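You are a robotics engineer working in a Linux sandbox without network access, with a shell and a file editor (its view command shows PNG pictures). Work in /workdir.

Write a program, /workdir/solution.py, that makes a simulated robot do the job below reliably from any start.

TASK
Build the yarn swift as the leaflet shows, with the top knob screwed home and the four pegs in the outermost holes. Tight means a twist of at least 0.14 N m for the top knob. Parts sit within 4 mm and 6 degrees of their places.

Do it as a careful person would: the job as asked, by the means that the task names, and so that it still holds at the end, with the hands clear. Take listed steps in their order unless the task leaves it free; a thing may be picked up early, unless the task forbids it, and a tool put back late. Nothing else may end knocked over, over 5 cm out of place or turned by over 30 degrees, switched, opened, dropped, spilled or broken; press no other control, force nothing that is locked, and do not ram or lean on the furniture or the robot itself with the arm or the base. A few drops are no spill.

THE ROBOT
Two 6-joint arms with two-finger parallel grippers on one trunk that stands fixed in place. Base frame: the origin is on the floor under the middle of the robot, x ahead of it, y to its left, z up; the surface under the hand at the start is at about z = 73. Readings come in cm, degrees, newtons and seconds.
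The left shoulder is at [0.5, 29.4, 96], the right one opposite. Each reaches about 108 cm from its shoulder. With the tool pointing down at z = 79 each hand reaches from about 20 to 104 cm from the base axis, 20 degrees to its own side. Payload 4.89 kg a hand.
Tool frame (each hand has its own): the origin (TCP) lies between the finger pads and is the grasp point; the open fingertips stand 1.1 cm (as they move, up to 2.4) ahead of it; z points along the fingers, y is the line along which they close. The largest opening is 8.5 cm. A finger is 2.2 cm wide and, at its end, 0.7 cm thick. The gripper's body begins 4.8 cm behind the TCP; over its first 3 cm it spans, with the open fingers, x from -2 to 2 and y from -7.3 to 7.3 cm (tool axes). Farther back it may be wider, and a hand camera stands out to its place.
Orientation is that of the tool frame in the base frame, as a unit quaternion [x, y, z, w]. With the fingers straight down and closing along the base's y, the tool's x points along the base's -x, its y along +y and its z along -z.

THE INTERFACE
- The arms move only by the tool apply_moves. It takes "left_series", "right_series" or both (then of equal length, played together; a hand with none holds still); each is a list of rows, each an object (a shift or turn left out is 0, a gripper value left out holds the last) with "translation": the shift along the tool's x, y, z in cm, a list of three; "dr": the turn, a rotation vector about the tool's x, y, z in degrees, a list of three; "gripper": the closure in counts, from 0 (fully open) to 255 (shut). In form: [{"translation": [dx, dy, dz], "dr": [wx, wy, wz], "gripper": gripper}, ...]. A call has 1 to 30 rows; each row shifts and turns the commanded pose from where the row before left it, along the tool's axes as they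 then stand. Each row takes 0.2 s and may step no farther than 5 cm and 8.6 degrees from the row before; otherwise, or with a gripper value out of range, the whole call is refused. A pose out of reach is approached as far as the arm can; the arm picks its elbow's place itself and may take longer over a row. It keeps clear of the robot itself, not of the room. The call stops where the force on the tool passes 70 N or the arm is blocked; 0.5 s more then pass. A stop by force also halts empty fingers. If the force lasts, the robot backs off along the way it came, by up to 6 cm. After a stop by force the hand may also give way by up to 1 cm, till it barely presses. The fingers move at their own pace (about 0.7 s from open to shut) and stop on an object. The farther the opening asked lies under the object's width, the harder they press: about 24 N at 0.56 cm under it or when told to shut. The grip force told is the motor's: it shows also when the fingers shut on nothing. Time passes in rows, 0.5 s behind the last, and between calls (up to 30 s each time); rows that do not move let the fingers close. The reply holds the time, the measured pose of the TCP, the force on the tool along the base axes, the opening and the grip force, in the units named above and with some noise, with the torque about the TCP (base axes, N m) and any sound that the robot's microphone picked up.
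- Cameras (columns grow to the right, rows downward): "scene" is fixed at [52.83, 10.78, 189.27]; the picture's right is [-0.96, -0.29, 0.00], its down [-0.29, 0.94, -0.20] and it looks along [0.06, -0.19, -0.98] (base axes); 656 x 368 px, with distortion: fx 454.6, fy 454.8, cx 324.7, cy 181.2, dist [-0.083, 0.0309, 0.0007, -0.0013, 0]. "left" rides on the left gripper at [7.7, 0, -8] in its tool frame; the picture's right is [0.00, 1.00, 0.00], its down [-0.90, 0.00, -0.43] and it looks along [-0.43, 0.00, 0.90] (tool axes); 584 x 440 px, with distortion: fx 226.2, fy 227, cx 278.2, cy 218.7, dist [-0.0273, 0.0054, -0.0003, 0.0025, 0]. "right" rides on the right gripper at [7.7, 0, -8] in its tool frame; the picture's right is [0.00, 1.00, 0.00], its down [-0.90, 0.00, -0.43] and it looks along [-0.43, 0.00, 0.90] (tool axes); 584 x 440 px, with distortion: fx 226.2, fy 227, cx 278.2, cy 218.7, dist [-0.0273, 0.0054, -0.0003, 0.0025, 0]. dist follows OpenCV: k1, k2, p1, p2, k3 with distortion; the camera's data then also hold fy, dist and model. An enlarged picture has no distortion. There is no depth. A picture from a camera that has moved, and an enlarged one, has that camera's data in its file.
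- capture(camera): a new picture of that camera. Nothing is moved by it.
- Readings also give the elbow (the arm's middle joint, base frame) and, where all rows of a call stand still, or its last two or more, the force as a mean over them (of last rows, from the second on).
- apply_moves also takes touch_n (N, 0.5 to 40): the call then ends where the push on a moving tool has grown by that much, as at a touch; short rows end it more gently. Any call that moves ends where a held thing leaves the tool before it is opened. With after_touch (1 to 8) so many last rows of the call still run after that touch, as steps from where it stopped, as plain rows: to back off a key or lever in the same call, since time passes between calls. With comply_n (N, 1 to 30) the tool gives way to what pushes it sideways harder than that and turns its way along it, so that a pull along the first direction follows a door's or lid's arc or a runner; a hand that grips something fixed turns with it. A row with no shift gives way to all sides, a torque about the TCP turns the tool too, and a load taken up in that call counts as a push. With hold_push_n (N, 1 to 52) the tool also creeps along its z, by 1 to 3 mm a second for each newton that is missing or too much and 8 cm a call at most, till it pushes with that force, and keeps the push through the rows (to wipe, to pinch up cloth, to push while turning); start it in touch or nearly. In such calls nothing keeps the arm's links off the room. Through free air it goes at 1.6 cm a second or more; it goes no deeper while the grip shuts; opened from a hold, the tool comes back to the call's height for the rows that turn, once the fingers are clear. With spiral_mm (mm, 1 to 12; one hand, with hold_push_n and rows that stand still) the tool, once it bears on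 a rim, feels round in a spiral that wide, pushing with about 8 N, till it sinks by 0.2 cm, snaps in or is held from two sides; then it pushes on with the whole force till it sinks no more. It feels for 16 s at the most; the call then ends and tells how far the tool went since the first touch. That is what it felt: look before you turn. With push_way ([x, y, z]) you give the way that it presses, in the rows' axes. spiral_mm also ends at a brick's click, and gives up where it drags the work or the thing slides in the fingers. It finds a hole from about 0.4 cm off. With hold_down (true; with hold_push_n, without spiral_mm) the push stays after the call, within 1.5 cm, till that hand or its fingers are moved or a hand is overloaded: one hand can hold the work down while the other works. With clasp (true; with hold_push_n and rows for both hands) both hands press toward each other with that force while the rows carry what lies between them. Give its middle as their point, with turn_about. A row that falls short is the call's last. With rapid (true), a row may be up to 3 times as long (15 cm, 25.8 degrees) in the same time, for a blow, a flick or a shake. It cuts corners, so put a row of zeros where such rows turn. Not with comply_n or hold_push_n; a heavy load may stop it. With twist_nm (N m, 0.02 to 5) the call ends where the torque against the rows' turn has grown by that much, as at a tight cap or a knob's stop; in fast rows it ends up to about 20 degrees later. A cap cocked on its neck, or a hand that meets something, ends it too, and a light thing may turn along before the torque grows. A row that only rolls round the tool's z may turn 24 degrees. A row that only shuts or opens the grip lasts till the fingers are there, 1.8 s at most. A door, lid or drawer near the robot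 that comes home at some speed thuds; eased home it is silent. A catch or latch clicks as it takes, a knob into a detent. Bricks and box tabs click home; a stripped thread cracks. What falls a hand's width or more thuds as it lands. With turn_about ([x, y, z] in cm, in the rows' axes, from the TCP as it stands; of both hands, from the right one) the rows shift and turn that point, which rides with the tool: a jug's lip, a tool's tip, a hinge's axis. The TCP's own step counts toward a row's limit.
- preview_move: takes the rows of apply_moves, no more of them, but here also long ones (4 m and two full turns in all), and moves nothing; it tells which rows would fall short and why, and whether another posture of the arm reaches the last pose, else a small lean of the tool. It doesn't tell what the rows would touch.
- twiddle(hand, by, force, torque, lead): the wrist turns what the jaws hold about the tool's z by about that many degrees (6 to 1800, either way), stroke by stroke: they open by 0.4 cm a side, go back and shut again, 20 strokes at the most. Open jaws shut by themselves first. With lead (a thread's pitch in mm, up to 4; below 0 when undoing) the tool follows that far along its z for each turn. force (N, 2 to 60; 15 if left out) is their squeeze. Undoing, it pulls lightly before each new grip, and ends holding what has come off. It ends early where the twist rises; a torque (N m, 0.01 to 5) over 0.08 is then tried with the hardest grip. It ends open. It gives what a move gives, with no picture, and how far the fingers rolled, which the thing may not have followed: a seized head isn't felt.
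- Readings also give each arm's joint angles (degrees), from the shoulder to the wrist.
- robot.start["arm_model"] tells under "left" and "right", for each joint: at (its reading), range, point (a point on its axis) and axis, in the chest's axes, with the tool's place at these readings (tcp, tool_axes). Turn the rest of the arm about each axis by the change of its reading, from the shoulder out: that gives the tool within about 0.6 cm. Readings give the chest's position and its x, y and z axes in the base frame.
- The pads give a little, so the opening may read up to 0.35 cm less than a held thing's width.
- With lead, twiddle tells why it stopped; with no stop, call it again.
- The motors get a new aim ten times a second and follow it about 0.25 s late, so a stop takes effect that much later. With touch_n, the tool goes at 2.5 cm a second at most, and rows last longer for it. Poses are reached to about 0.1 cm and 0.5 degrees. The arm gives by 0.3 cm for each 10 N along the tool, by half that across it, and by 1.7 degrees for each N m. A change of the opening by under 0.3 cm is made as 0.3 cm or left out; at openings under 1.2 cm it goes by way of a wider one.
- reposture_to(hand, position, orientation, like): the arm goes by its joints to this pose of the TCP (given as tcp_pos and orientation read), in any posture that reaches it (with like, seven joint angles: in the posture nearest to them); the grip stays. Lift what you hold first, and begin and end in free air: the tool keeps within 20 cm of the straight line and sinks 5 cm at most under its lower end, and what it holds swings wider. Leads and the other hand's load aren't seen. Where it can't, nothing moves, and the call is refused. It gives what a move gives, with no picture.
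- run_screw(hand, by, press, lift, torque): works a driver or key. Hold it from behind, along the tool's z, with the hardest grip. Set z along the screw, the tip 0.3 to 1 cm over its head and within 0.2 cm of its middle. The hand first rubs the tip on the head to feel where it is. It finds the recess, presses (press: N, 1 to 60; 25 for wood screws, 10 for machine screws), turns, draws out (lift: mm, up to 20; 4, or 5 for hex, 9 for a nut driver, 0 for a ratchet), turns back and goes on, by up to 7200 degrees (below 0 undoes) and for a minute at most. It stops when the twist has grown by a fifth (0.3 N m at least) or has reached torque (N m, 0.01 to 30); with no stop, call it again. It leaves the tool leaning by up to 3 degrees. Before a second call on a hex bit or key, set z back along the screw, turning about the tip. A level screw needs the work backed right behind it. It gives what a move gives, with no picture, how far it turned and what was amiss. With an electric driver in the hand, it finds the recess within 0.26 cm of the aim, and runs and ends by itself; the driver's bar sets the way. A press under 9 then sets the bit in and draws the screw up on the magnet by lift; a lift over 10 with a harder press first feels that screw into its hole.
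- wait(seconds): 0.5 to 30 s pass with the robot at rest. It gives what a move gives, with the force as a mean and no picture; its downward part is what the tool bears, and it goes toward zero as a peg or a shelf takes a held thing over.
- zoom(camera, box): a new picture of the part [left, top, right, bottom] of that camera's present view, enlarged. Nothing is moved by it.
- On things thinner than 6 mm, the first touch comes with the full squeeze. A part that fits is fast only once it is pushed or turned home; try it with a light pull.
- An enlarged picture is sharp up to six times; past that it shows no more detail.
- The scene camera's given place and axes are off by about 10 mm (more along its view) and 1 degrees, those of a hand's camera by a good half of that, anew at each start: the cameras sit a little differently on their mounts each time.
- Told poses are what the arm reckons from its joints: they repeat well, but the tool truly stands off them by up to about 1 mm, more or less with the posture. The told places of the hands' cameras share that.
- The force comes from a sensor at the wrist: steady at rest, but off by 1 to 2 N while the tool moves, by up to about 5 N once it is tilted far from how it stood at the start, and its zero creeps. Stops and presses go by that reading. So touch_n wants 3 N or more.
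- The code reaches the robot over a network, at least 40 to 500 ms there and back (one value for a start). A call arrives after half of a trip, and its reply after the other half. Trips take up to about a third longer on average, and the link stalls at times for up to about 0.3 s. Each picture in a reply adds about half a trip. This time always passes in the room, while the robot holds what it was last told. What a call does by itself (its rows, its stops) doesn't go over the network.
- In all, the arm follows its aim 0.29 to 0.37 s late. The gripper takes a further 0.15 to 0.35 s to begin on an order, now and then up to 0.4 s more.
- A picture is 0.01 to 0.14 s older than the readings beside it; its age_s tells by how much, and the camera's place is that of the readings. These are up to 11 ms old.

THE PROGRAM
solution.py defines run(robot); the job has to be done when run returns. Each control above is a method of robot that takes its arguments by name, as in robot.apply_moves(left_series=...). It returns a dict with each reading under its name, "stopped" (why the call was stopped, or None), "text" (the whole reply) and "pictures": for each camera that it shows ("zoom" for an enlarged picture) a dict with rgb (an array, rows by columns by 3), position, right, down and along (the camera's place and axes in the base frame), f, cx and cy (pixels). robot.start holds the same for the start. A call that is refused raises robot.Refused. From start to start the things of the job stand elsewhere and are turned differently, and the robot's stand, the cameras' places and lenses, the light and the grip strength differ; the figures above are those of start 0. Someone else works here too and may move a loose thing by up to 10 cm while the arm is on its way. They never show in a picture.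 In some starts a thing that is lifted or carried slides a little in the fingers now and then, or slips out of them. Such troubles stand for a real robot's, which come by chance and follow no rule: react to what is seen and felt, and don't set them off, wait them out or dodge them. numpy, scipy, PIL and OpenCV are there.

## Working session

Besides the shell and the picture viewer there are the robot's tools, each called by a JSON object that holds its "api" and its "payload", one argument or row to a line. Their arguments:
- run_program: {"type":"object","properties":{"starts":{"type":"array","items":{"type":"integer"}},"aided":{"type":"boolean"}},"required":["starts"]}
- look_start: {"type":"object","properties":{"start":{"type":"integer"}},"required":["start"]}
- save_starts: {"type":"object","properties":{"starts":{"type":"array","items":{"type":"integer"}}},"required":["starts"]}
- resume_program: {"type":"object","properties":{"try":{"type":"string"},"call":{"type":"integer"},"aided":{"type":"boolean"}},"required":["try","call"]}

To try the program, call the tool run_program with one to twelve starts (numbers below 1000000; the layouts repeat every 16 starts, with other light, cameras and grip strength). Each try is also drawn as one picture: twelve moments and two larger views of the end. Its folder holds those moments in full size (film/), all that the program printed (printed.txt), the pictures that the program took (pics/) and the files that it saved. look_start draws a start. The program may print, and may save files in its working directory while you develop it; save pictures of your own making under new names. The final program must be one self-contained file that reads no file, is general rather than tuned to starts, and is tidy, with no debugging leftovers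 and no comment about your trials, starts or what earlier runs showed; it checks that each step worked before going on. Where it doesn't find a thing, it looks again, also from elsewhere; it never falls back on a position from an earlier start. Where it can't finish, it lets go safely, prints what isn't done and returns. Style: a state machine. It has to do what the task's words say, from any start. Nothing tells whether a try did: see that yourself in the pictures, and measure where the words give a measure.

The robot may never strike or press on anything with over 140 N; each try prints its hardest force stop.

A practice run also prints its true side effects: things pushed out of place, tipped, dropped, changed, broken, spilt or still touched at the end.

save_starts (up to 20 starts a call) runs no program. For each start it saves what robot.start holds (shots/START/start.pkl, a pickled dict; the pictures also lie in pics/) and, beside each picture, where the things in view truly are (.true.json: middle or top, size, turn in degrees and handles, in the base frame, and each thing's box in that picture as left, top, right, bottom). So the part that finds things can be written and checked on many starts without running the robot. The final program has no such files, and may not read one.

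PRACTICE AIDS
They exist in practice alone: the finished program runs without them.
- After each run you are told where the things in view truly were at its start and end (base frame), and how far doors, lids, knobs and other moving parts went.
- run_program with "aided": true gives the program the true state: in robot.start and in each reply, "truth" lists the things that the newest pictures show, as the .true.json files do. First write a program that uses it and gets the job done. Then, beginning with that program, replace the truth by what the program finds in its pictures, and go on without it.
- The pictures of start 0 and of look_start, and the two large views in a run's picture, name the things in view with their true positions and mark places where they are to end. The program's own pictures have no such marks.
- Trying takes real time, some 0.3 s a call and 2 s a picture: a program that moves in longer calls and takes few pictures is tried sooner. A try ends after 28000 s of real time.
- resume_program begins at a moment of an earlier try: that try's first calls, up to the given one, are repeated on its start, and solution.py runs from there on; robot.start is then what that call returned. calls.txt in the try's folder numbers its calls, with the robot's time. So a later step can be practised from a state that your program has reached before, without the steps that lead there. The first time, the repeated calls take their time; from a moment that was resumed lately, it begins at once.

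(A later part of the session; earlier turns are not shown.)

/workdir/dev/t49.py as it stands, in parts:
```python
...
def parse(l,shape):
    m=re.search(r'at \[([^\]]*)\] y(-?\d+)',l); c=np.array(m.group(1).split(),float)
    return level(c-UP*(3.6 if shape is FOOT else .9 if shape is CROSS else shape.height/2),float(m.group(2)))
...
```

```bash
cd /workdir && grep -v '^\s*#\?[0-9]* *\(apply_moves\|capture\|zoom\)' runs/064_start208/trace.txt | tail -60 | cut -c1-220
```

```text
   5  1246   refit peg in q0.67 at [33.75 -26.81 79.87] y-22 l0.4 E[0.05 0.09 0.17] tl0
   8  1254    apply l z89.05 F[0.3, 0.3, 0.2] w3.64 
  13  1259   refit peg in q0.67 at [33.74 -26.82 79.89] y-27 l0.2 E[0.04 0.08 0.19] tl0
  18  1266    apply l z85.51 F[-0.1, -0.3, 0.0] w3.64 
  23  1273   took peg in left ang [119.59 0.19 -0.55] w1.96
  26  1276   hold peg in q0.63 at [33.72 -26.83 83.91] y120 l0.3 E[0.02 0.07 0.11] tl1 in [0.00 -0.20 11.43]
  26  1276 PICK peg in the lower arm -> PLACE
  29  1282   hold peg in q0.79 at [63.22 18.99 88.28] y117 l0.2 E[-0.08 0.09 0.18] tl0 in [0.03 -0.17 11.32]
  29  1282   refit lower  q0.67 at [71.99 1.34 78.75] y115 l0.4 E[-0.21 0.04 0.05] tl0 dy0.0
  32  1284   hold peg in q0.74 at [63.76 18.97 88.39] y117 l0.2 E[-0.04 0.17 0.19] tl0 in [0.03 -0.14 11.34]
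  32  1284   refit lower  q0.72 at [72.04 1.35 78.76] y115 l0.4 E[-0.16 0.05 0.06] tl0 dy0.1
  34  1284   hold peg in q0.74 at [63.75 18.96 88.39] y117 l0.2 E[-0.05 0.16 0.19] tl0 in [0.03 -0.15 11.35]
  34  1284   refit lower  q0.70 at [72.02 1.34 78.76] y115 l0.3 E[-0.18 0.04 0.06] tl0 dy0.1
  37  1287   hold peg in q0.76 at [63.77 18.97 86.12] y117 l0.1 E[-0.03 0.17 0.22] tl0 in [0.04 -0.12 11.29]
  37  1287   refit lower  q0.69 at [72.04 1.36 78.75] y115 l0.5 E[-0.16 0.06 0.05] tl0 dy0.1
  38  1290    apply l z89.62 F[0.1, -0.2, 0.5] w1.96 stopped in row 11 (left hand): the force
  42  1295    apply l z89.49 F[0.4, 0.3, 1.7] w1.96 stopped in row 8 (left hand): the force 
  45  1300  ! stick: forced
  45  1300  ! place: forced
  45  1300 > Setback in place: forced.
  45  1300 RECOVER peg in the lower arm -> CHOOSE
  49  1307   refit lower  q0.61 at [72.16 1.42 78.79] y115 l0.5 E[-0.04 0.12 0.09] tl0 dy-0.6
  49  1307   refit foot q0.73 at [72.08 1.40 77.00] y71 l1.4 E[-0.02 0.10 0.20] tl0 dy-0.1
  59  1345   ident yarn peg q0.67 at [63.77 18.90 84.79] y31 l1.0 E[-0.03 -0.00 0.09] tl1; left 0
  59  1345 SEARCH foot -> CHOOSE
  65  1351   refit lower  q0.65 at [72.07 1.35 78.70] y115 l0.9 E[-0.13 0.05 -0.00] tl0 dy-0.7
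  65  1351   offset peg in [-0.01 0.01 1.08] l1.6 y-0.0 at [63.79 18.95 84.79] y-2 l0.8 E[-0.01 0.05 0.09] tl1
  65  1351 PICK peg in the lower arm -> CHECK
  71  1358   refit lower  q0.70 at [72.05 1.33 78.72] y115 l0.5 E[-0.15 0.03 0.02] tl0 dy-0.7
  71  1358   offset peg in [-0.01 0.02 1.08] l0.6 y0.0 at [63.77 18.96 84.79] y-30 l0.7 E[-0.03 0.06 0.09] tl1
  71  1358 > The peg in the lower arm is on.
  71  1358 CHECK peg in the lower arm -> CHOOSE
  76  1373   refit peg in q0.66 at [37.92 -30.95 79.89] y16 l0.6 E[-0.18 0.05 0.19] tl0
  79  1381    apply r z89.12 F[0.9, 1.4, 0.6] w3.64 
  84  1386   refit peg in q0.66 at [37.93 -30.96 79.91] y14 l0.5 E[-0.17 0.04 0.21] tl0
  89  1393    apply r z85.54 F[0.6, 1.4, 0.8] w3.64 
  94  1400   took peg in right ang [179.89 0.69 0.57] w1.96
  97  1403   hold peg in q0.73 at [38.02 -30.97 83.82] y180 l0.4 E[-0.08 0.03 0.02] tl0 in [-0.24 0.08 11.52]
  97  1403 PICK peg in the lower arm -> PLACE
 100  1408   hold peg in q0.84 at [80.24 -16.23 88.72] y176 l0.5 E[-0.16 -0.03 0.22] tl0 in [-0.18 0.03 11.38]
 100  1408   refit lower  q0.74 at [71.98 1.29 78.72] y116 l0.4 E[-0.22 -0.01 0.02] tl0 dy-0.1
 102  1408   hold peg in q0.83 at [80.23 -16.23 88.71] y176 l0.6 E[-0.17 -0.03 0.21] tl0 in [-0.18 0.03 11.39]
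 102  1408   refit lower  q0.72 at [71.98 1.29 78.71] y116 l0.5 E[-0.22 -0.01 0.01] tl0 dy-0.1
 105  1411   hold peg in q0.83 at [80.56 -16.25 86.25] y176 l0.4 E[-0.14 -0.05 0.25] tl0 in [-0.20 0.06 11.33]
 105  1411   refit lower  q0.71 at [71.99 1.28 78.74] y116 l0.6 E[-0.21 -0.02 0.04] tl0 dy-0.0
 106  1414    apply r z89.80 F[1.4, 1.3, 2.9] w1.96 stopped in row 11 (right hand): the forc
 109  1416   refit lower  q0.73 at [71.99 1.24 78.75] y116 l1.2 E[-0.21 0.04 0.05] tl179 dy90.0
 109  1416   hold peg in q0.83 at [80.47 -16.27 85.48] y176 l0.2 E[-0.13 0.03 0.18] tl0 in [-0.20 0.06 11.35]
 110  1418   stick True tip [-0.10 0.02 2.36]|[0.03 0.00 1.29]
 112  1421 PLACE peg in the lower arm -> CHECK
 118  1428   refit lower  q0.73 at [72.04 1.22 78.69] y116 l0.6 E[-0.16 0.02 -0.01] tl0 dy0.2
 118  1428   offset peg in [0.01 -0.00 1.27] l1.0 y-0.0 at [80.64 -16.21 85.00] y171 l0.5 E[-0.06 -0.01 0.10] tl1
 118  1428 > The peg in the lower arm is on.
 118  1428 CHECK peg in the lower arm -> CHOOSE
 118  1428 > t 1428 calls 119 cpu 31
```

```bash
cd /workdir && cat src/g_build.py
```

```text
# ---------------------------------------------------------------- the job

class State(Enum):
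    SURVEY = "survey"
    CHOOSE = "choose"
    SEARCH = "search"
    SITE = "site"
    PICK = "pick"
    DRAG = "drag"
    SET_ASIDE = "set_aside"
    TURN_OVER = "turn_over"
    SWING = "swing"
    PLACE = "place"
    CHECK = "check"
    TIGHTEN = "tighten"
    PRESS = "press"
    RECOVER = "recover"
    FINISH = "finish"
    DONE = "done"


class Builder:
    """The state machine; each state is the method of its name and returns the next state."""

    PATIENCE = 16
    KNOB_TORQUE, THREAD_PITCH_MM = 0.2, 1.0
    HARDEST_PUSH = 40.0
    NUDGES = (0.0, 0.3, -0.25, 0.15, 0.55, -0.5)

    def __init__(self, robot):
        self.bench = Bench(robot)
        self.foot = self.bench.foot
        self.part, self.hand = self.foot, None
        self.setbacks = Counter()
        self.stumbles = 0
        self.push, self.angle, self.chosen_site = 18.0, 0.0, None

    def run(self):
        state = State.SURVEY
        while state is not State.DONE:
            try:
                state = getattr(self, state.value)()
            except Setback as setback:
                print(f"Setback in {state.value}: {setback}.")
                self.setbacks[self.part] += 1
                self.stumbles += 1
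                state = State.RECOVER
            if state is not State.DONE and self.setbacks[self.part] >= self.PATIENCE:
                state = State.FINISH

    def survey(self):
        bench = self.bench
        bench.take_overview()
        for hand in bench.hands:
            hand.rise(max(hand.rest[2, 3] - hand.pose[2, 3], 0))
            hand.move(hand.rest, 4.0)
        bench.take_overview()
        bench.map_room()
        for hand in bench.hands:
            if not hand.calibrated:
                bench.calibrate(hand)
        with suppress(Setback):
            bench.measure_leaflet()
        bench.search()
        bench.map_stand()
        return State.CHOOSE

    def choose(self):
        """Goes on with the first step of the leaflet that isn't done."""
        for part in self.bench.parts:
            self.part = part
            if part.pose is None:
                return State.SEARCH
            if not part.placed:
                return State.SITE if part is self.foot else State.PLACE if part is self.held() else State.PICK
            if part.shape is KNOB and not part.fast:
                return State.TIGHTEN
            if part.shape is PEG and not part.fast and all(peg.placed for peg in self.pair()):
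                return self.once_square(12, State.PRESS)
        return self.once_square(3, State.FINISH)

    def once_square(self, tolerance, state):
        """A state, unless the arms have first to be turned back to where the leaflet shows them."""
        self.angle = -self.bench.drift()
        return State.SWING if abs(self.angle) > tolerance else state

    def held(self):
        return self.hand and self.hand.part

    def pair(self):
        return [part for part in self.bench.parts if part.shape is PEG and part.base is self.part.base]

    def search(self):
        """Looks for a missing part; one that was lost over its place is first sought there."""
        bench, part = self.bench, self.part
        if part.base and part.last_pose is not None and norm((part.last_pose - part.goal())[:2, 3]) < 4:
            with suppress(Setback):
                bench.inspect(bench.nearest_hand(part.last_pose[:3, 3]), part)
        bench.search()
        if part.pose is None:
            self.setbacks[part] += self.PATIENCE // 4
            raise Setback(f"the {part.name} was not found")
        if part is self.foot and self.chosen_site is not None:
            part.placed = gap(part.pose, self.chosen_site) < 3
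        elif self.foot.placed and part.seated():
            self.hand = bench.nearest_hand(part.middle)
            return State.CHECK
        return State.CHOOSE

    def site(self):
        """Leaves the foot where it is if the swift has room there, else shifts it."""
        bench, foot = self.bench, self.foot
        hand = self.hand if self.held() else bench.nearest_hand(foot.middle)
        bench.map_bare_table(hand)
        views = bench.look_at(hand, FOOT, foot.pose)
        bench.refit(foot, views)
        site = bench.best_site()
        if gap(site, foot.pose) > 1 or abs(wrap(heading(site) - heading(foot.pose))) > 2:
            if self.held():
                return State.SET_ASIDE
            grasp = bench.grasp(foot, site[None], [hand])
            if grasp.hand:
                self.hand = hand
                bench.take(grasp, views)
                start, end = hand.pose, site @ inv(hand.hold)
                hand.rise(0.3)
                hand.play(hand.rows(hand.path(hand.pose, shift(z=0.3) @ end, 0.5)), touch_n=10)
                hand.feel(frame((*hand.pose[:2, 3], start[2, 3] - 0.1), hand.pose[:3, :3]), 0.2)
                foot.pose = levelled(foot.pose)
                hand.let_go()
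                bench.refit(foot, bench.look_at(hand, FOOT, foot.pose))
        foot.placed, self.chosen_site = True, foot.pose
        print("The foot stands ready.")
        return State.CHOOSE

    def plan_pick(self, part):
        """A grasp that brings a part to its place or else to the table, and the state to follow.

        If the arms of the swift or other things are in the way, that is a state that makes room.
        """
        bench = self.bench
        bench.mind_leaflet(part)
        aims = ((bench.carrying_grasp, State.PLACE), (bench.shifting_grasp, State.SET_ASIDE))
        for (planner, state), self.angle in product(aims, bench.swings()):
            with bench.supposing(self.angle):
                grasp = planner(part)
            if grasp.hand:
                return grasp, State.SWING if self.angle else state
        return Grasp(part), State.DRAG

    def pick(self):
        """Takes the part up, unless a close look shows that it already sticks in its place."""
        bench, part = self.bench, self.part
        if part.shape in (KNOB, PEG) and norm(part.offset()[:2, 3]) < 1.5 and lean(part.pose) < 20:
            self.hand = bench.nearest_hand(part.middle)
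            bench.inspect(self.hand, part)
            if part.seated():
                return State.CHECK
        if part.shape is PEG:
            bench.allot_pegs()
        hand = self.plan_pick(part)[0].hand or bench.nearest_hand(part.middle)
        views = bench.look_at(hand, part.shape, part.pose)
        bench.refit(part, views)
        grasp, state = self.plan_pick(part)
        if state in (State.SWING, State.DRAG):
            return state
        if part.rolls and len(part.misses) > 2:
            return State.DRAG
        self.hand = hand = grasp.hand
        bench.take(grasp, views)
        if part.shape is PEG and lean(part.pose) < 10 and part.pose[2, 3] < TABLE + 2:
            bench.fixtures.append((COLLAR, levelled(part.pose)))
        if grasp.way_out.any():
            hand.rise(0.4)
            if hand.feel(frame(grasp.way_out) @ hand.pose):
                hand.let_go()
                raise Setback(f"the {part.name} is caught under the swift")
        hand.rise(4.0, 0.7)
        bench.refit_hold(hand, bench.views_of_work(hand))
        self.stumbles = 0
        return state

    def drag(self):
        """Draws a part that the fingers can't get round a little way into the open."""
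        bench, part = self.bench, self.part
        part.misses.clear()
        touch, stroke = bench.dragging(part)
        self.setbacks[part] += 1
        hand = touch.hand
        tool = bench.approach(touch, bench.look_at(hand, part.shape, part.pose))
        if hand.feel(shift(z=-0.8) @ tool, 0.2, 3.5):
            hand.rise(-0.12)
            hand.feel(frame(stroke) @ hand.pose, 0.15, 12)
            part.pose = frame(stroke / 2) @ part.pose
        hand.rise(0.5, 0.1)
        hand.rise(4.0)
        return State.CHOOSE

    def set_aside(self):
        """Puts the held part down, to take it afresh from there."""
        bench, hand = self.bench, self.hand
        self.setbacks[hand.part] += 1
        self.stumbles = 0
        tool = bench.setting_down(hand)
        bench.go(hand, shift(z=3) @ tool)
        hand.feel(shift(z=-1) @ tool, 0.3)
        hand.let_go()
        return State.CHOOSE

    def turn_over(self):
        """Passes a bar that had rolled over to the other hand, a quarter turn nearer upright."""
        bench, giver, part = self.bench, self.hand, self.part
        taker = bench.other(giver)
        tool, form, hold = bench.meeting(giver)
        bench.park(taker)
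        bench.go(giver, tool)
        bench.refit_hold(giver, bench.views_of_work(giver))
        tool = part.pose @ part.shape.roll @ inv(hold @ form.roll)
        taker.grip(form.width + 2)
        bench.go(taker, above(tool, 5))
        taker.settle(above(tool, 3.5))
        if taker.feel(tool) or not taker.close_on(form):
            taker.move(above(tool, 5))
            raise Setback(f"the {taker.side} hand missed the {part.name}")
        giver.let_go()
        part.shape, taker.part, taker.hold, self.hand = form, part, hold, taker
        taker.track_part()
        bench.park(giver)
        bench.refit_hold(taker, bench.views_of_work(taker))
        return State.CHOOSE

    def swing(self):
        """Turns the arms on the axle by the angle that is wanted, or by a part of it."""
        bench, angle = self.bench, np.clip(self.angle, -45, 45)
        self.setbacks[self.part] += 1
        grasp = min((bench.grasp(arm, bench.about_axle([angle]) @ arm.pose, offsets=(9.0, 12.0))
                     for arm in bench.parts if arm.placed and arm.shape in ARMS),
                    key=lambda each: each.cost)
        if not grasp.hand:
            raise Setback("no hand can turn the arms")
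        hand, arm = grasp.hand, grasp.part
        views = bench.look_at(hand, arm.shape, arm.pose)
        bench.refit(arm, views)
        bench.take(grasp, views)
        with bench.supposing(0):
            hand.follow(bench.about_axle(np.linspace(0, angle, int(abs(angle) / 2) + 2)) @ hand.pose)
        bench.put(arm, hand.pose @ hand.hold)
        hand.let_go()
        views = bench.look_at(hand, arm.shape, arm.pose)
        bench.refit(self.foot, views)
        bench.refit(arm, views)
        return State.CHOOSE

    def nudge(self):
        """A change of aim for a new attempt along the line of sight, which one camera judges worst."""
        hand = self.hand
        if not self.bench.other(hand).parked:
            return frame()
        sight = unit(hand.part.pose[:3, 3] - (hand.pose @ CAMERA)[:3, 3])
        return frame(self.NUDGES[self.stumbles % len(self.NUDGES)] * sight * [1, 1, 0])

    def align(self, height, tolerance):
        """Brings the held part to hang so many cm over where it enters its base."""
        bench, hand = self.bench, self.hand
        part = hand.part
        for _ in range(4):
            views = bench.views_of_work(hand)
            bench.refit_hold(hand, views)
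            bench.refit_base(part, views)
            goal = spun_like(part.shape, part.goal(), part.pose)
            goal = self.nudge() @ shift(z=part.entry + height) @ goal
            error = inv(goal) @ part.pose
            askew = max(lean(error), abs(heading(error)))
            if norm(error[:2, 3]) < tolerance and abs(error[2, 3]) < 0.4 and askew < 12 * tolerance:
                break
            if error[2, 3] < -height:
                hand.rise(-error[2, 3])
            hand.move(goal @ inv(hand.hold), 1.0)

    def lower(self):
        """Slides the held part down the axle and tells whether it is far enough to let go.

        A bar that misses the axle may swing in the fingers unfelt, so that is looked at too.
        """
        hand = self.hand
        part = hand.part
        seat = part.level_goal()[2, 3]
        seated = shift(z=seat - part.pose[2, 3]) @ hand.pose
        allowed = 0.85 if part.shape in (WASHER, KNOB) else 0.3
        for force in (5.0, 9.0, 14.0):
            hand.feel(shift(z=-0.05 * force) @ seated, 0.3, force)
            if part.pose[2, 3] - seat < allowed:
                break
        if isinstance(part.shape, Bar):
            self.bench.refit_hold(hand, self.bench.views_of_work(hand))
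        return part.pose[2, 3] - seat < max(allowed, 0.7)

    def stick(self):
        """Starts the held peg in its hole and tells whether it sticks there.

        The arm rocks down under the push; it follows the peg back up only if that is in.
        Where that can't be seen, the peg is left there, since lifting it might tip the swift.
        """
        bench, hand = self.bench, self.hand
        peg = hand.part
        rim = shift(z=peg.level_goal()[2, 3] + TENON - peg.pose[2, 3]) @ hand.pose

        def push():
            hand.feel(shift(z=-1.8) @ rim, 0.25, 3.5)

        push()
        for lift, leeway in ((0.25, 0.0), (0.9, 0.35)):
            hand.move(shift(z=lift) @ rim, 0.4)
            views = bench.views_of_work(hand)
            try:
                bench.refit(peg.base, views)
                bench.refit_hold(hand, views)
            except Setback:
                push()
                hand.move(shift(z=-0.3) @ rim, 0.4)
                hand.let_go()
                peg.lose()
                raise
            tip = peg.offset()[:3, 3]
            if norm(tip[:2]) < 0.7 and tip[2] < TENON + leeway:
                break
        else:
            return False
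        if leeway:
            push()
        hand.move(shift(z=np.clip(tip[2] - TENON, -0.7, 0)) @ rim, 0.4)
        return True

    def place(self):
        """Sets the held part on its base. The other hand watches if it is awkward to see."""
        bench, hand, part = self.bench, self.hand, self.part
        if part.shape.quarters:
            return State.TURN_OVER
        tool, _ = bench.placing(hand, part, hand.hold, part.goal() @ spins(part.shape))
        if tool is None or (part.shape is KNOB and slant(tool) > 4):
            return State.SET_ASIDE
        bench.make_way(hand)
        bench.go(hand, shift(z=part.entry + 3) @ tool)
        if slant(tool) > 32 or self.stumbles or (part.shape is PEG and self.setbacks[part]):
            with suppress(Setback):
                next(bench.tour(bench.other(hand), part.pose[:3, 3] - 1.5 * UP, 26, [50]))
        self.align(3, 0.25)
        self.align(0.7, 0.07)
        if part.shape is not PEG:
            bench.make_way(hand)
        if not (self.stick() if part.shape is PEG else self.lower()):
            hand.rise(part.goal()[2, 3] + part.entry + 3 - part.pose[2, 3], 0.7)
            raise Setback(f"the {part.name} did not go home")
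        if part.shape is KNOB:
            self.twiddle(hand, 540)
            hand.rise(4.0, 1.0)
        else:
            hand.let_go()
        return State.CHECK

    def check(self):
        part = self.part
        self.bench.inspect(self.hand, part)
        if not part.seated():
            raise Setback(f"the {part.name} is not in its place")
        part.placed = True
        print(f"The {part.name} is on.")
        return State.CHOOSE

    def twiddle(self, hand, angle):
        """Screws the knob on and tells whether it has reached its torque. The hand ends open."""
        hand.part = None
        reply = self.bench.link.call("twiddle", hand=hand.side, by=angle, force=15,
                                     torque=self.KNOB_TORQUE, lead=self.THREAD_PITCH_MM)
        return "rose to the torque" in (reply["stopped"] or "")

    def plan_tighten(self):
        """A grasp for the knob and, if the other hand has room, one that steadies a foot."""
        bench, knob, plans = self.bench, self.part, []
        for hand in bench.hands:
            grasp = bench.grasp(knob, hands=[hand], square=True)
            for bar in bench.parts[:2] if grasp.hand else ():
                plans.append((grasp, bench.grasp(bar, hands=[bench.other(hand)], offsets=(9.5, 11.0),
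                                                 other_tool=grasp.tool, also=[(SWEEP, knob.pose)])))
        if not plans:
            raise Setback("no hand reaches the knob")
        return min(plans, key=lambda plan: plan[0].cost + min(plan[1].cost, 100))

    def tighten(self):
        """Screws the knob home while the other hand keeps the feet from turning along."""
        bench, knob = self.bench, self.part
        grasp, steady = self.plan_tighten()
        hand, helper = grasp.hand, steady.hand
        knob_views = bench.look_at(hand, KNOB, knob.pose)
        if helper:
            bench.take(steady, bench.look_at(helper, steady.part.shape, steady.part.pose))
        bench.take(grasp, knob_views)
        tight = any(self.twiddle(hand, 720) for _ in range(5))
        hand.rise(4.0, 1.0)
        if helper:
            bench.park(hand)
            helper.let_go()
        bench.inspect(hand, knob)
        if knob.offset()[2, 3] > 0.25 or not tight:
            raise Setback("the knob is not home")
        knob.fast = True
        print("The knob is tight.")
        return State.CHOOSE

    def plan_press(self):
        """Grasps for the two pegs of an arm, one for each hand."""
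        bench, plans = self.bench, []
        for hand, (peg, mate) in product(bench.hands, permutations(self.pair())):
            first = bench.grasp(peg, hands=[hand])
            if first.hand:
                plans.append((first, bench.grasp(mate, hands=[bench.other(hand)], other_tool=first.tool)))
        plans = [plan for plan in plans if plan[1].hand]
        if not plans:
            raise Setback("the hands can't reach both pegs")
        return min(plans, key=lambda plan: plan[0].cost + plan[1].cost)

    def move_both(self, changes):
        """Moves both hands at once and returns the mean upward force on them."""
        hands = self.bench.hands
        series = {f"{hand.side}_series": hand.rows([change @ hand.pose]) + [{}] * 3
                  for hand, change in zip(hands, changes)}
        if self.bench.link.call("apply_moves", **series)["stopped"]:
            raise Setback("the hands were stopped at the pegs")
        return np.mean([hand.upthrust for hand in hands])

    def push_home(self):
        """Pushes the two held pegs down, harder while they are short of their seats, and eases off."""
        hands, waist = self.bench.hands, PEG.waist * UP
        ways = np.array([apply(hand.part.level_goal(), waist) - apply(hand.pose @ hand.hold, waist)
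                         for hand in hands])
        seats = [hand.pose[2, 3] + way[2] for hand, way in zip(hands, ways)]
        rest = self.move_both([frame()] * 2)
        for step in range(24):
            force = self.move_both(frame(ways / 5) if step < 5 else [shift(z=-0.2)] * 2) - rest
            short = max(hand.pose[2, 3] - seat for hand, seat in zip(hands, seats))
            if force > (self.push if short < 0.3 else self.HARDEST_PUSH):
                break
        for _ in range(20):
            if force > 3:
                force = self.move_both([shift(z=0.2)] * 2) - rest

    def press(self):
        """Pushes an arm's two pegs home at once, so that each holds the arm against the other."""
        bench, plan = self.bench, self.plan_press()
        for grasp in plan:
            views = bench.look(grasp.hand, grasp.part.middle, (18, 8), 28)
            bench.refit(grasp.part.base, views)
            bench.refit(grasp.part, views)
            bench.take(grasp, views)
        self.push_home()
        for grasp in plan:
            grasp.hand.release()
        for grasp in plan:
            grasp.hand.rise(5.0, 1.0)
        for grasp in plan[::-1]:
            bench.inspect(grasp.hand, grasp.part)
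        if any(peg.offset()[2, 3] > 0.3 or lean(peg.offset()) > 4.5 for peg in self.pair()):
            self.push = min(self.push + 10, self.HARDEST_PUSH)
            raise Setback("a peg is not home")
        for peg in self.pair():
            peg.fast = True
        print(f"Both pegs of the {self.part.base.name} are home.")
        return State.CHOOSE

    def recover(self):
        """Lets go of what stands on its own, lifts the hands clear, and goes on."""
        for hand in self.bench.hands:
            if hand.part and (hand.part.placed or hand.part is self.foot):
                hand.let_go()
        if not all(hand.calibrated for hand in self.bench.hands):
            return State.SURVEY
        if self.held() and self.held().shape is not PEG and self.stumbles > 2:
            return State.SET_ASIDE
        return State.CHOOSE

    def finish(self):
        """Leaves both hands empty and clear, and tells what is done."""
        for hand in self.bench.hands:
            with suppress(Setback):
                if hand.part and not hand.part.placed:
                    self.hand = hand
                    self.set_aside()
            with suppress(Setback):
                if hand.part and not hand.part.placed:
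                    hand.feel(shift(z=TABLE - lowest(hand.part.shape, hand.part.pose)) @ hand.pose)
                if hand.part:
                    hand.let_go()
                self.bench.park(hand)
        undone = [part.name for part in self.bench.parts
                  if not part.placed or (part.shape in (KNOB, PEG) and not part.fast)]
        print("Not done: " + ", ".join(undone) + "." if undone else "The yarn swift is built.")
        return State.DONE


def run(robot):
    Builder(robot).run()
```

```bash
cd /workdir && awk 'length>110' src/*.py; dev/mk.sh final; cmp <(cat src/*.py) solution.py && echo same; wc -l solution.py; python -m pyflakes solution.py 2>/dev/null; python -c "import ast;ast.parse(open('solution.py').read())"; grep -n "open(\|truth\|pickle\|np.save\|imwrite\|forced" solution.py; cp -r src dev/src_065; cat dev/mk.sh
```

```text
same
2492 solution.py
#!/bin/bash
cd /workdir; cat src/[a-g]_*.py > dev/final.py
if [ "$1" = final ]; then cp dev/final.py solution.py; else cat dev/final.py dev/hook.py > solution.py; fi
python -c "import solution" && rm -rf __pycache__
```

{"api": "run_program", "payload": {
  "starts": [236,237,238,239,240,241,242,243,244,245,246,247]
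}}

```text
start 236: the program ran to its end; ended at 1563 s after 803 calls; force stops 0; side effects: none; picture: runs/065_start236/film.png
truly, at the start (base frame, cm): swift foot middle [68.4, 6.8, 76.8], turned 103.0 degrees; cross foot middle [59.2, -17.9, 74.6], turned -41.0 degrees; spacer middle [38.2, 5.0, 74.9], turned 118.0 degrees; brass washer middle [43.1, -8.4, 74.9], turned -139.0 degrees; swift arm middle [88.1, 27.7, 75.5], turned -31.0 degrees; swift arm middle [91.5, 33.4, 75.5], turned -31.0 degrees; yarn peg middle [32.0, -4.2, 79.7], turned -139.0 degrees; yarn peg middle [36.0, -8.7, 79.7], turned -139.0 degrees; yarn peg middle [39.9, -13.2, 79.7], turned -139.0 degrees; yarn peg middle [43.9, -17.7, 79.7], turned -139.0 degrees; top knob middle [50.8, -20.3, 75.2], turned -139.0 degrees; parts board middle [89.8, 30.5, 73.8], turned -121.0 degrees; parts board middle [44.0, -10.3, 74.3], turned -139.0 degrees; leaflet middle [96.0, -12.4, 86.3], turned -138.0 degrees
truly, at the end (base frame, cm): swift foot middle [66.3, 8.6, 76.8], turned 113.0 degrees; cross foot middle [66.3, 8.6, 74.1], turned 23.0 degrees; spacer middle [66.3, 8.7, 76.3], turned 109.0 degrees; swift arm middle [66.3, 8.6, 78.7], turned -21.0 degrees; swift arm middle [66.3, 8.6, 78.7], turned -111.0 degrees; yarn peg middle [84.5, 1.6, 83.7], turned -131.0 degrees; yarn peg middle [48.2, 15.6, 83.7], turned -145.0 degrees; yarn peg middle [73.4, 26.7, 83.7], turned -145.0 degrees; yarn peg middle [59.3, -9.5, 83.7], turned -146.0 degrees; top knob middle [66.3, 8.6, 81.1], turned -137.0 degrees
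The foot stands ready.
The cross foot is on.
The spacer is on.
The washer is on.
The lower arm is on.
The upper arm is on.
The knob is on.
The knob is tight.
The peg in the lower arm is on.
The peg in the lower arm is on.
Both pegs of the lower arm are home.
The peg in the upper arm is on.
The peg in the upper arm is on.
Both pegs of the upper arm are home.
The yarn swift is built.

start 237: the program ran to its end; ended at 1977 s after 875 calls; force stops 0; side effects: none; picture: runs/065_start237/film.png
truly, at the start (base frame, cm): swift foot middle [49.0, 50.9, 76.8], turned -141.0 degrees; cross foot middle [45.5, 15.1, 74.9], turned -5.0 degrees; spacer middle [28.1, 10.5, 74.6], turned 83.0 degrees; brass washer middle [43.1, 10.0, 74.9], turned -95.0 degrees; swift arm middle [52.4, 74.5, 75.5], turned 5.0 degrees; swift arm middle [51.9, 81.1, 75.5], turned 5.0 degrees; yarn peg middle [32.1, 5.4, 79.7], turned -95.0 degrees; yarn peg middle [38.1, 4.9, 79.7], turned -95.0 degrees; yarn peg middle [44.1, 4.3, 79.7], turned -95.0 degrees; yarn peg middle [50.1, 3.8, 79.7], turned -95.0 degrees; top knob middle [60.8, -1.3, 74.9], turned 171.0 degrees; parts board middle [45.0, 9.3, 74.3], turned -95.0 degrees; parts board middle [52.2, 77.8, 73.8], turned -85.0 degrees
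truly, at the end (base frame, cm): swift foot middle [49.1, 54.9, 76.8], turned -120.0 degrees; cross foot middle [49.1, 54.9, 74.1], turned -30.0 degrees; brass washer middle [49.1, 54.9, 77.6], turned -157.0 degrees; swift arm middle [49.1, 54.9, 78.7], turned -74.0 degrees; swift arm middle [49.1, 54.9, 78.7], turned 16.0 degrees; yarn peg middle [30.4, 49.6, 83.7], turned -93.0 degrees; yarn peg middle [43.8, 73.7, 83.7], turned -92.0 degrees; yarn peg middle [54.4, 36.2, 83.7], turned -96.0 degrees; yarn peg middle [67.9, 60.2, 83.7], turned -94.0 degrees; top knob middle [49.1, 54.9, 81.1], turned 171.0 degrees; parts board middle [52.2, 77.8, 73.8], turned -85.0 degrees
The foot stands ready.
The cross foot is on.
The spacer is on.
The washer is on.
The lower arm is on.
The upper arm is on.
The knob is on.
The knob is tight.
The peg in the lower arm is on.
The peg in the lower arm is on.
Both pegs of the lower arm are home.
The peg in the upper arm is on.
The peg in the upper arm is on.
Both pegs of the upper arm are home.
The yarn swift is built.

start 238: the program ran to its end; ended at 1487 s after 771 calls; force stops 0; side effects: none; picture: runs/065_start238/film.png
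truly, at the start (base frame, cm): swift foot middle [70.5, -1.0, 76.8], turned -48.0 degrees; cross foot middle [47.8, -11.2, 74.8], turned 124.0 degrees; spacer middle [59.7, -33.8, 74.7], turned 139.0 degrees; brass washer middle [46.7, -20.5, 74.9], turned -135.0 degrees; swift arm middle [92.6, 18.0, 75.5], turned -48.0 degrees; swift arm middle [97.5, 22.4, 75.5], turned -48.0 degrees; yarn peg middle [35.4, -17.0, 79.7], turned -135.0 degrees; yarn peg middle [39.6, -21.2, 79.7], turned -135.0 degrees; yarn peg middle [43.8, -25.5, 79.7], turned -135.0 degrees; yarn peg middle [48.1, -29.7, 79.7], turned -135.0 degrees; top knob middle [57.7, -24.9, 75.2], turned -54.0 degrees; parts board middle [47.7, -22.3, 74.3], turned -135.0 degrees; parts board middle [95.0, 20.2, 73.8], turned -138.0 degrees
truly, at the end (base frame, cm): swift foot middle [70.4, -1.1, 76.8], turned -49.0 degrees; cross foot middle [70.4, -1.1, 74.1], turned 42.0 degrees; spacer middle [70.4, -1.1, 76.3], turned 137.0 degrees; brass washer middle [70.4, -1.1, 77.6], turned -135.0 degrees; swift arm middle [70.3, -1.0, 78.7], turned 176.0 degrees; swift arm middle [70.4, -1.0, 78.7], turned -94.0 degrees; yarn peg middle [71.8, 18.5, 83.7], turned -139.0 degrees; yarn peg middle [89.8, -2.3, 83.7], turned -110.0 degrees; yarn peg middle [50.9, 0.2, 83.7], turned -137.0 degrees; yarn peg middle [69.0, -20.4, 83.7], turned -139.0 degrees; top knob middle [70.4, -1.1, 81.1], turned -52.0 degrees
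The foot stands ready.
The cross foot is on.
The spacer is on.
The washer is on.
The lower arm is on.
The upper arm is on.
The knob is on.
The knob is tight.
The peg in the lower arm is on.
The peg in the lower arm is on.
Both pegs of the lower arm are home.
The peg in the upper arm is on.
The peg in the upper arm is on.
Both pegs of the upper arm are home.
The yarn swift is built.

start 239: the program ran to its end; ended at 1512 s after 782 calls; force stops 0; side effects: none; picture: runs/065_start239/film.png
truly, at the start (base frame, cm): swift foot middle [63.3, -7.8, 76.8], turned 146.0 degrees; cross foot middle [51.2, -28.1, 74.9], turned -49.0 degrees; spacer middle [33.8, -23.3, 74.9], turned 54.0 degrees; brass washer middle [44.0, -31.4, 74.9], turned -134.0 degrees; swift arm middle [100.7, 16.1, 73.9], turned -57.0 degrees; swift arm middle [92.8, 17.9, 75.5], turned -57.0 degrees; yarn peg middle [32.6, -28.0, 79.7], turned -134.0 degrees; yarn peg middle [36.9, -32.2, 79.7], turned -134.0 degrees; yarn peg middle [41.2, -36.4, 79.7], turned -134.0 degrees; yarn peg middle [45.5, -40.6, 79.7], turned -134.0 degrees; top knob middle [48.1, -36.6, 75.2], turned 117.0 degrees; parts board middle [45.0, -33.1, 74.3], turned -134.0 degrees; parts board middle [90.0, 16.1, 73.8], turned -147.0 degrees
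truly, at the end (base frame, cm): swift foot middle [63.4, -7.9, 76.8], turned 146.0 degrees; cross foot middle [63.4, -7.8, 74.1], turned 56.0 degrees; spacer middle [63.4, -7.9, 76.3], turned 50.0 degrees; swift arm middle [63.3, -7.9, 78.7], turned 12.0 degrees; swift arm middle [63.3, -7.9, 78.7], turned -79.0 degrees; yarn peg middle [59.6, 11.3, 83.7], turned -139.0 degrees; yarn peg middle [82.4, -3.9, 83.7], turned -136.0 degrees; yarn peg middle [44.2, -11.8, 83.7], turned -142.0 degrees; yarn peg middle [67.0, -27.0, 83.7], turned -139.0 degrees; top knob middle [63.3, -7.9, 81.1], turned 122.0 degrees; parts board middle [45.0, -33.1, 74.3], turned -134.0 degrees
The foot stands ready.
The cross foot is on.
The spacer is on.
The washer is on.
The lower arm is on.
The upper arm is on.
The knob is on.
The knob is tight.
The peg in the lower arm is on.
The peg in the lower arm is on.
Both pegs of the lower arm are home.
The peg in the upper arm is on.
The peg in the upper arm is on.
Both pegs of the upper arm are home.
The yarn swift is built.

start 240: the program ran to its end; ended at 1688 s after 828 calls; force stops 0; side effects: none; picture: runs/065_start240/film.png
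truly, at the start (base frame, cm): swift foot middle [74.1, -0.8, 76.8], turned -100.0 degrees; cross foot middle [45.8, -23.4, 74.9], turned -43.0 degrees; spacer middle [43.7, -30.2, 74.9], turned 37.0 degrees; brass washer middle [40.7, -25.9, 74.9], turned -133.0 degrees; swift arm middle [94.2, 11.3, 75.5], turned -48.0 degrees; swift arm middle [99.2, 15.7, 75.5], turned -48.0 degrees; yarn peg middle [29.3, -22.8, 79.7], turned -133.0 degrees; yarn peg middle [33.7, -26.9, 79.7], turned -133.0 degrees; yarn peg middle [38.1, -31.0, 79.7], turned -133.0 degrees; yarn peg middle [42.5, -35.1, 79.7], turned -133.0 degrees; top knob middle [51.2, -40.5, 75.2], turned 48.0 degrees; leaflet middle [84.2, -35.9, 86.3], turned -139.0 degrees; parts board middle [96.7, 13.5, 73.8], turned -138.0 degrees; parts board middle [41.8, -27.6, 74.3], turned -133.0 degrees
truly, at the end (base frame, cm): swift foot middle [72.0, 3.4, 76.8], turned -105.0 degrees; cross foot middle [72.1, 3.4, 74.1], turned -15.0 degrees; spacer middle [72.1, 3.4, 76.3], turned 38.0 degrees; swift arm middle [72.0, 3.4, 78.7], turned -60.0 degrees; swift arm middle [72.0, 3.4, 78.7], turned 30.0 degrees; yarn peg middle [62.4, 20.3, 83.7], turned -134.0 degrees; yarn peg middle [88.9, 13.0, 83.7], turned -117.0 degrees; yarn peg middle [81.6, -13.5, 83.7], turned -133.0 degrees; yarn peg middle [55.0, -6.2, 83.7], turned -134.0 degrees; top knob middle [72.0, 3.4, 81.1], turned 56.0 degrees
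The foot stands ready.
The cross foot is on.
The spacer is on.
Setback in place: the washer slipped out of the fingers.
The washer is on.
The lower arm is on.
The upper arm is on.
The knob is on.
The knob is tight.
The peg in the lower arm is on.
The peg in the lower arm is on.
Both pegs of the lower arm are home.
The peg in the upper arm is on.
The peg in the upper arm is on.
Both pegs of the upper arm are home.
The yarn swift is built.

start 241: the program ran to its end; ended at 1956 s after 833 calls; force stops 0; side effects: none; picture: runs/065_start241/film.png
truly, at the start (base frame, cm): swift foot middle [73.2, 18.2, 76.8], turned -14.0 degrees; cross foot middle [69.5, -16.2, 74.9], turned 0.0 degrees; spacer middle [52.9, -18.4, 74.7], turned -20.0 degrees; brass washer middle [67.5, -21.5, 74.9], turned -90.0 degrees; swift arm middle [70.1, 38.3, 75.5], turned 1.0 degrees; swift arm middle [75.0, 46.8, 75.5], turned 0.0 degrees; yarn peg middle [57.0, -27.0, 79.7], turned -90.0 degrees; yarn peg middle [63.0, -27.0, 79.7], turned -90.0 degrees; yarn peg middle [69.0, -27.0, 79.7], turned -90.0 degrees; yarn peg middle [75.0, -27.0, 79.7], turned -90.0 degrees; top knob middle [85.4, -26.7, 75.2], turned 46.0 degrees; parts board middle [69.5, -22.0, 74.3], turned -90.0 degrees; parts board middle [75.0, 43.5, 73.8], turned -90.0 degrees; leaflet middle [107.5, 11.0, 86.3], turned -90.0 degrees
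truly, at the end (base frame, cm): swift foot middle [69.3, 14.1, 76.8], turned -14.0 degrees; cross foot middle [69.3, 14.1, 74.1], turned -104.0 degrees; spacer middle [69.2, 14.2, 76.3], turned -66.0 degrees; swift arm middle [69.2, 14.1, 78.7], turned 31.0 degrees; swift arm middle [69.2, 14.1, 78.7], turned -59.0 degrees; yarn peg middle [86.0, 24.1, 83.7], turned -90.0 degrees; yarn peg middle [59.3, 30.9, 83.7], turned -88.0 degrees; yarn peg middle [52.5, 4.1, 83.7], turned -92.0 degrees; yarn peg middle [79.3, -2.7, 83.7], turned -87.0 degrees; top knob middle [69.3, 14.1, 81.1], turned 55.0 degrees
The foot stands ready.
The cross foot is on.
The spacer is on.
The washer is on.
The lower arm is on.
The upper arm is on.
The knob is on.
The knob is tight.
The peg in the lower arm is on.
The peg in the lower arm is on.
Both pegs of the lower arm are home.
The peg in the upper arm is on.
The peg in the upper arm is on.
Both pegs of the upper arm are home.
The yarn swift is built.

start 242: the program ran to its end; ended at 1947 s after 899 calls; force stops 0; side effects: none; picture: runs/065_start242/film.png
truly, at the start (base frame, cm): swift foot middle [75.5, 18.3, 76.8], turned 155.0 degrees; cross foot middle [48.4, -6.0, 74.9], turned -43.0 degrees; spacer middle [36.2, -3.0, 74.9], turned -133.0 degrees; brass washer middle [43.3, -8.6, 74.9], turned -133.0 degrees; swift arm middle [89.9, 30.8, 75.5], turned -62.0 degrees; swift arm middle [95.7, 33.9, 75.5], turned -62.0 degrees; yarn peg middle [31.9, -5.5, 79.7], turned -133.0 degrees; yarn peg middle [36.3, -9.6, 79.7], turned -133.0 degrees; yarn peg middle [40.7, -13.6, 79.7], turned -133.0 degrees; yarn peg middle [45.1, -17.7, 79.7], turned -133.0 degrees; top knob middle [53.1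, -26.2, 74.9], turned -156.0 degrees; parts board middle [44.4, -10.3, 74.3], turned -133.0 degrees; leaflet middle [83.0, -21.0, 86.3], turned -123.0 degrees
truly, at the end (base frame, cm): swift foot middle [73.5, 20.3, 76.8], turned 140.0 degrees; cross foot middle [73.5, 20.2, 74.1], turned -130.0 degrees; spacer middle [73.5, 20.2, 76.3], turned 52.0 degrees; brass washer middle [73.5, 20.2, 77.6], turned -153.0 degrees; swift arm middle [73.5, 20.2, 78.7], turned 5.0 degrees; swift arm middle [73.5, 20.2, 78.7], turned -85.0 degrees; yarn peg middle [71.8, 39.6, 83.7], turned 40.0 degrees; yarn peg middle [92.9, 21.9, 83.7], turned 150.0 degrees; yarn peg middle [54.1, 18.5, 83.7], turned -126.0 degrees; yarn peg middle [75.2, 0.8, 83.7], turned -128.0 degrees; top knob middle [73.5, 20.3, 81.1], turned -148.0 degrees
The foot stands ready.
The cross foot is on.
The spacer is on.
The washer is on.
The lower arm is on.
The upper arm is on.
The knob is on.
The knob is tight.
The peg in the lower arm is on.
Setback in place: the peg in the lower arm slipped out of the fingers.
The peg in the lower arm is on.
Both pegs of the lower arm are home.
Setback in place: the peg in the upper arm slipped out of the fingers.
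The peg in the upper arm is on.
The peg in the upper arm is on.
Both pegs of the upper arm are home.
The yarn swift is built.

start 243: the program ran to its end; ended at 516 s after 244 calls; force stops 0; side effects: none; picture: runs/065_start243/film.png
truly, at the start (base frame, cm): swift foot middle [69.7, 14.3, 76.8], turned -34.0 degrees; cross foot middle [50.1, -6.2, 74.9], turned -45.0 degrees; spacer middle [38.1, -2.6, 74.9], turned -135.0 degrees; brass washer middle [44.9, -8.5, 74.9], turned -135.0 degrees; swift arm middle [87.8, 30.4, 75.0], turned -67.0 degrees; swift arm middle [96.6, 35.7, 75.5], turned -53.0 degrees; yarn peg middle [33.6, -4.9, 79.7], turned -135.0 degrees; yarn peg middle [37.8, -9.1, 79.7], turned -135.0 degrees; yarn peg middle [42.0, -13.4, 79.7], turned -135.0 degrees; yarn peg middle [46.3, -17.7, 79.7], turned -135.0 degrees; top knob middle [52.1, -18.6, 75.2], turned 67.0 degrees; parts board middle [46.0, -10.3, 74.3], turned -135.0 degrees; leaflet middle [86.1, -13.1, 86.3], turned -134.0 degrees; parts board middle [93.9, 33.7, 73.8], turned -143.0 degrees
truly, at the end (base frame, cm): swift foot middle [70.5, 19.8, 75.0], turned -39.0 degrees; cross foot middle [69.0, 17.7, 76.9], turned 52.0 degrees; spacer middle [38.1, -2.5, 74.9], turned -135.0 degrees; brass washer middle [44.9, -8.5, 74.9], turned -135.0 degrees; swift arm middle [87.8, 30.4, 75.0], turned -67.0 degrees; swift arm middle [96.6, 35.7, 75.5], turned -53.0 degrees; yarn peg middle [33.7, -4.8, 79.7], turned -135.0 degrees; yarn peg middle [37.9, -9.1, 79.7], turned -135.0 degrees; yarn peg middle [42.1, -13.4, 79.7], turned -135.0 degrees; yarn peg middle [46.3, -17.7, 79.7], turned -135.0 degrees; top knob middle [52.1, -18.5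, 75.2], turned 67.0 degrees
The foot stands ready.
Setback in place: the cross foot did not go home.
Setback in place: the foot is not where it was.
Setback in place: the right hand has no clear way.
Setback in set_aside: the left hand has no clear way.
Setback in set_aside: the left hand has no clear way.
Setback in set_aside: the left hand has no clear way.
Setback in set_aside: the left hand has no clear way.
Setback in set_aside: the left hand has no clear way.
Setback in set_aside: the left hand has no clear way.
Not done: cross foot, spacer, washer, lower arm, upper arm, knob, peg in the lower arm, peg in the lower arm, peg in the upper arm, peg in the upper arm.

start 244: the program ran to its end; ended at 1820 s after 772 calls; force stops 0; side effects: none; picture: runs/065_start244/film.png
truly, at the start (base frame, cm): swift foot middle [61.9, -4.8, 76.8], turned 47.0 degrees; cross foot middle [48.3, -14.6, 74.9], turned -45.0 degrees; spacer middle [36.3, -11.1, 74.9], turned -135.0 degrees; brass washer middle [43.1, -17.0, 74.9], turned -135.0 degrees; swift arm middle [94.5, 24.2, 75.5], turned -38.0 degrees; swift arm middle [98.6, 29.4, 75.5], turned -38.0 degrees; yarn peg middle [31.8, -13.4, 79.7], turned -135.0 degrees; yarn peg middle [36.1, -17.7, 79.7], turned -135.0 degrees; yarn peg middle [40.3, -21.9, 79.7], turned -135.0 degrees; yarn peg middle [44.5, -26.2, 79.7], turned -135.0 degrees; top knob middle [50.5, -34.6, 75.2], turned 170.0 degrees; parts board middle [44.2, -18.7, 74.3], turned -135.0 degrees; leaflet middle [86.4, -24.3, 86.3], turned -139.0 degrees
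truly, at the end (base frame, cm): swift foot middle [62.1, -2.8, 76.8], turned 42.0 degrees; cross foot middle [62.0, -2.8, 74.1], turned -48.0 degrees; spacer middle [62.0, -2.8, 76.3], turned -138.0 degrees; brass washer middle [62.0, -2.7, 77.6], turned -132.0 degrees; swift arm middle [62.0, -2.7, 78.7], turned -93.0 degrees; swift arm middle [62.0, -2.8, 78.7], turned 177.0 degrees; yarn peg middle [81.5, -3.8, 83.7], turned -138.0 degrees; yarn peg middle [60.9, -22.1, 83.7], turned -138.0 degrees; yarn peg middle [63.2, 16.8, 83.7], turned -139.0 degrees; yarn peg middle [42.6, -1.6, 83.7], turned -137.0 degrees; top knob middle [62.1, -2.8, 81.1], turned 175.0 degrees
The foot stands ready.
The cross foot is on.
The spacer is on.
The washer is on.
The lower arm is on.
The upper arm is on.
The knob is on.
The knob is tight.
The peg in the lower arm is on.
The peg in the lower arm is on.
Both pegs of the lower arm are home.
The peg in the upper arm is on.
The peg in the upper arm is on.
Both pegs of the upper arm are home.
The yarn swift is built.

start 245: the program ran to its end; ended at 1517 s after 794 calls; force stops 0; side effects: none; picture: runs/065_start245/film.png
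truly, at the start (base frame, cm): swift foot middle [67.4, 5.3, 76.8], turned -68.0 degrees; cross foot middle [50.5, -5.6, 74.9], turned -51.0 degrees; spacer middle [38.4, 6.2, 74.6], turned -175.0 degrees; brass washer middle [45.2, -7.4, 74.9], turned -141.0 degrees; swift arm middle [88.5, 30.8, 75.5], turned -59.0 degrees; swift arm middle [94.2, 34.3, 75.5], turned -59.0 degrees; yarn peg middle [34.3, -2.7, 79.7], turned -141.0 degrees; yarn peg middle [38.1, -7.4, 79.7], turned -141.0 degrees; yarn peg middle [41.8, -12.0, 79.7], turned -141.0 degrees; yarn peg middle [45.6, -16.7, 79.7], turned -141.0 degrees; top knob middle [49.3, -22.2, 75.2], turned 166.0 degrees; leaflet middle [87.2, -13.9, 86.3], turned -128.0 degrees; parts board middle [46.0, -9.2, 74.3], turned -141.0 degrees; parts board middle [91.4, 32.6, 73.8], turned -149.0 degrees
truly, at the end (base frame, cm): swift foot middle [61.4, 11.2, 76.8], turned -58.0 degrees; cross foot middle [61.4, 11.2, 74.1], turned 32.0 degrees; spacer middle [61.3, 11.2, 76.3], turned -169.0 degrees; brass washer middle [61.4, 11.2, 77.6], turned -126.0 degrees; swift arm middle [61.3, 11.3, 78.7], turned -13.0 degrees; swift arm middle [61.3, 11.2, 78.7], turned -103.0 degrees; yarn peg middle [65.6, 30.2, 83.7], turned -141.0 degrees; yarn peg middle [42.3, 15.5, 83.7], turned -141.0 degrees; yarn peg middle [80.3, 7.0, 83.7], turned -139.0 degrees; yarn peg middle [57.0, -7.8, 83.7], turned -137.0 degrees; top knob middle [61.4, 11.2, 81.1], turned 173.0 degrees
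The foot stands ready.
The cross foot is on.
The spacer is on.
The washer is on.
The lower arm is on.
The upper arm is on.
The knob is on.
The knob is tight.
The peg in the lower arm is on.
The peg in the lower arm is on.
Both pegs of the lower arm are home.
The peg in the upper arm is on.
The peg in the upper arm is on.
Both pegs of the upper arm are home.
The yarn swift is built.

start 246: the program ran to its end; ended at 1707 s after 833 calls; force stops 0; side effects: none; picture: runs/065_start246/film.png
truly, at the start (base frame, cm): swift foot middle [71.6, 2.5, 76.8], turned 66.0 degrees; cross foot middle [51.8, -11.1, 74.9], turned -45.0 degrees; spacer middle [39.8, -7.6, 74.9], turned -135.0 degrees; brass washer middle [46.7, -13.4, 74.9], turned -135.0 degrees; swift arm middle [92.2, 28.2, 75.5], turned -52.0 degrees; swift arm middle [97.4, 32.2, 75.5], turned -52.0 degrees; yarn peg middle [35.4, -9.9, 79.7], turned -135.0 degrees; yarn peg middle [39.6, -14.1, 79.7], turned -135.0 degrees; yarn peg middle [43.8, -18.4, 79.7], turned -135.0 degrees; yarn peg middle [48.1, -22.6, 79.7], turned -135.0 degrees; top knob middle [55.5, -31.8, 74.9], turned 25.0 degrees; leaflet middle [88.8, -16.6, 86.3], turned -129.0 degrees; parts board middle [47.7, -15.2, 74.3], turned -135.0 degrees
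truly, at the end (base frame, cm): swift foot middle [65.5, 6.5, 76.8], turned 51.0 degrees; cross foot middle [65.5, 6.5, 74.1], turned -39.0 degrees; spacer middle [65.5, 6.5, 76.3], turned -132.0 degrees; brass washer middle [65.5, 6.5, 77.6], turned 163.0 degrees; swift arm middle [65.5, 6.5, 78.7], turned -84.0 degrees; swift arm middle [65.4, 6.5, 78.7], turned -173.0 degrees; yarn peg middle [84.8, 8.7, 83.7], turned 127.0 degrees; yarn peg middle [67.6, -12.9, 83.8], turned -130.0 degrees; yarn peg middle [63.3, 25.9, 83.7], turned -127.0 degrees; yarn peg middle [46.1, 4.3, 83.7], turned -129.0 degrees; top knob middle [65.5, 6.5, 81.1], turned 35.0 degrees
The foot stands ready.
The cross foot is on.
Setback in pick: the spacer is not where it was.
The spacer is on.
The washer is on.
The lower arm is on.
The upper arm is on.
The knob is on.
The knob is tight.
The peg in the lower arm is on.
The peg in the lower arm is on.
Both pegs of the lower arm are home.
The peg in the upper arm is on.
The peg in the upper arm is on.
Both pegs of the upper arm are home.
The yarn swift is built.

start 247: the program ran to its end; ended at 1758 s after 835 calls; force stops 0; side effects: none; picture: runs/065_start247/film.png
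truly, at the start (base frame, cm): swift foot middle [71.7, -7.1, 76.8], turned -57.0 degrees; cross foot middle [46.9, -31.1, 74.9], turned -39.0 degrees; spacer middle [32.0, -25.7, 74.9], turned -35.0 degrees; brass washer middle [42.0, -34.0, 74.9], turned -129.0 degrees; swift arm middle [88.4, 6.0, 75.5], turned -35.0 degrees; swift arm middle [92.2, 11.4, 75.5], turned -35.0 degrees; yarn peg middle [30.4, -31.7, 79.7], turned -129.0 degrees; yarn peg middle [35.0, -35.5, 79.7], turned -129.0 degrees; yarn peg middle [39.7, -39.2, 79.7], turned -129.0 degrees; yarn peg middle [44.4, -43.0, 79.7], turned -129.0 degrees; top knob middle [50.1, -47.8, 75.2], turned -73.0 degrees; parts board middle [43.2, -35.6, 74.3], turned -129.0 degrees; leaflet middle [83.6, -38.1, 86.3], turned -131.0 degrees
truly, at the end (base frame, cm): swift foot middle [71.7, -5.1, 76.8], turned -52.0 degrees; cross foot middle [71.8, -5.1, 74.1], turned 38.0 degrees; spacer middle [71.7, -5.1, 76.3], turned -26.0 degrees; brass washer middle [71.8, -5.2, 77.6], turned -135.0 degrees; swift arm middle [71.7, -5.2, 78.7], turned -7.0 degrees; swift arm middle [71.7, -5.2, 78.7], turned -97.0 degrees; yarn peg middle [74.1, 14.3, 83.7], turned 153.0 degrees; yarn peg middle [52.3, -2.9, 83.7], turned -122.0 degrees; yarn peg middle [91.0, -7.4, 83.7], turned -89.0 degrees; yarn peg middle [69.3, -24.5, 83.7], turned -136.0 degrees; top knob middle [71.7, -5.1, 81.1], turned -72.0 degrees; parts board middle [43.2, -35.6, 74.3], turned -129.0 degrees
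The foot stands ready.
The cross foot is on.
The spacer is on.
The washer is on.
The lower arm is on.
The upper arm is on.
The knob is on.
The knob is tight.
The peg in the lower arm is on.
The peg in the lower arm is on.
Both pegs of the lower arm are home.
Setback in place: the peg in the upper arm did not go home.
The peg in the upper arm is on.
The peg in the upper arm is on.
Both pegs of the upper arm are home.
The yarn swift is built.
```

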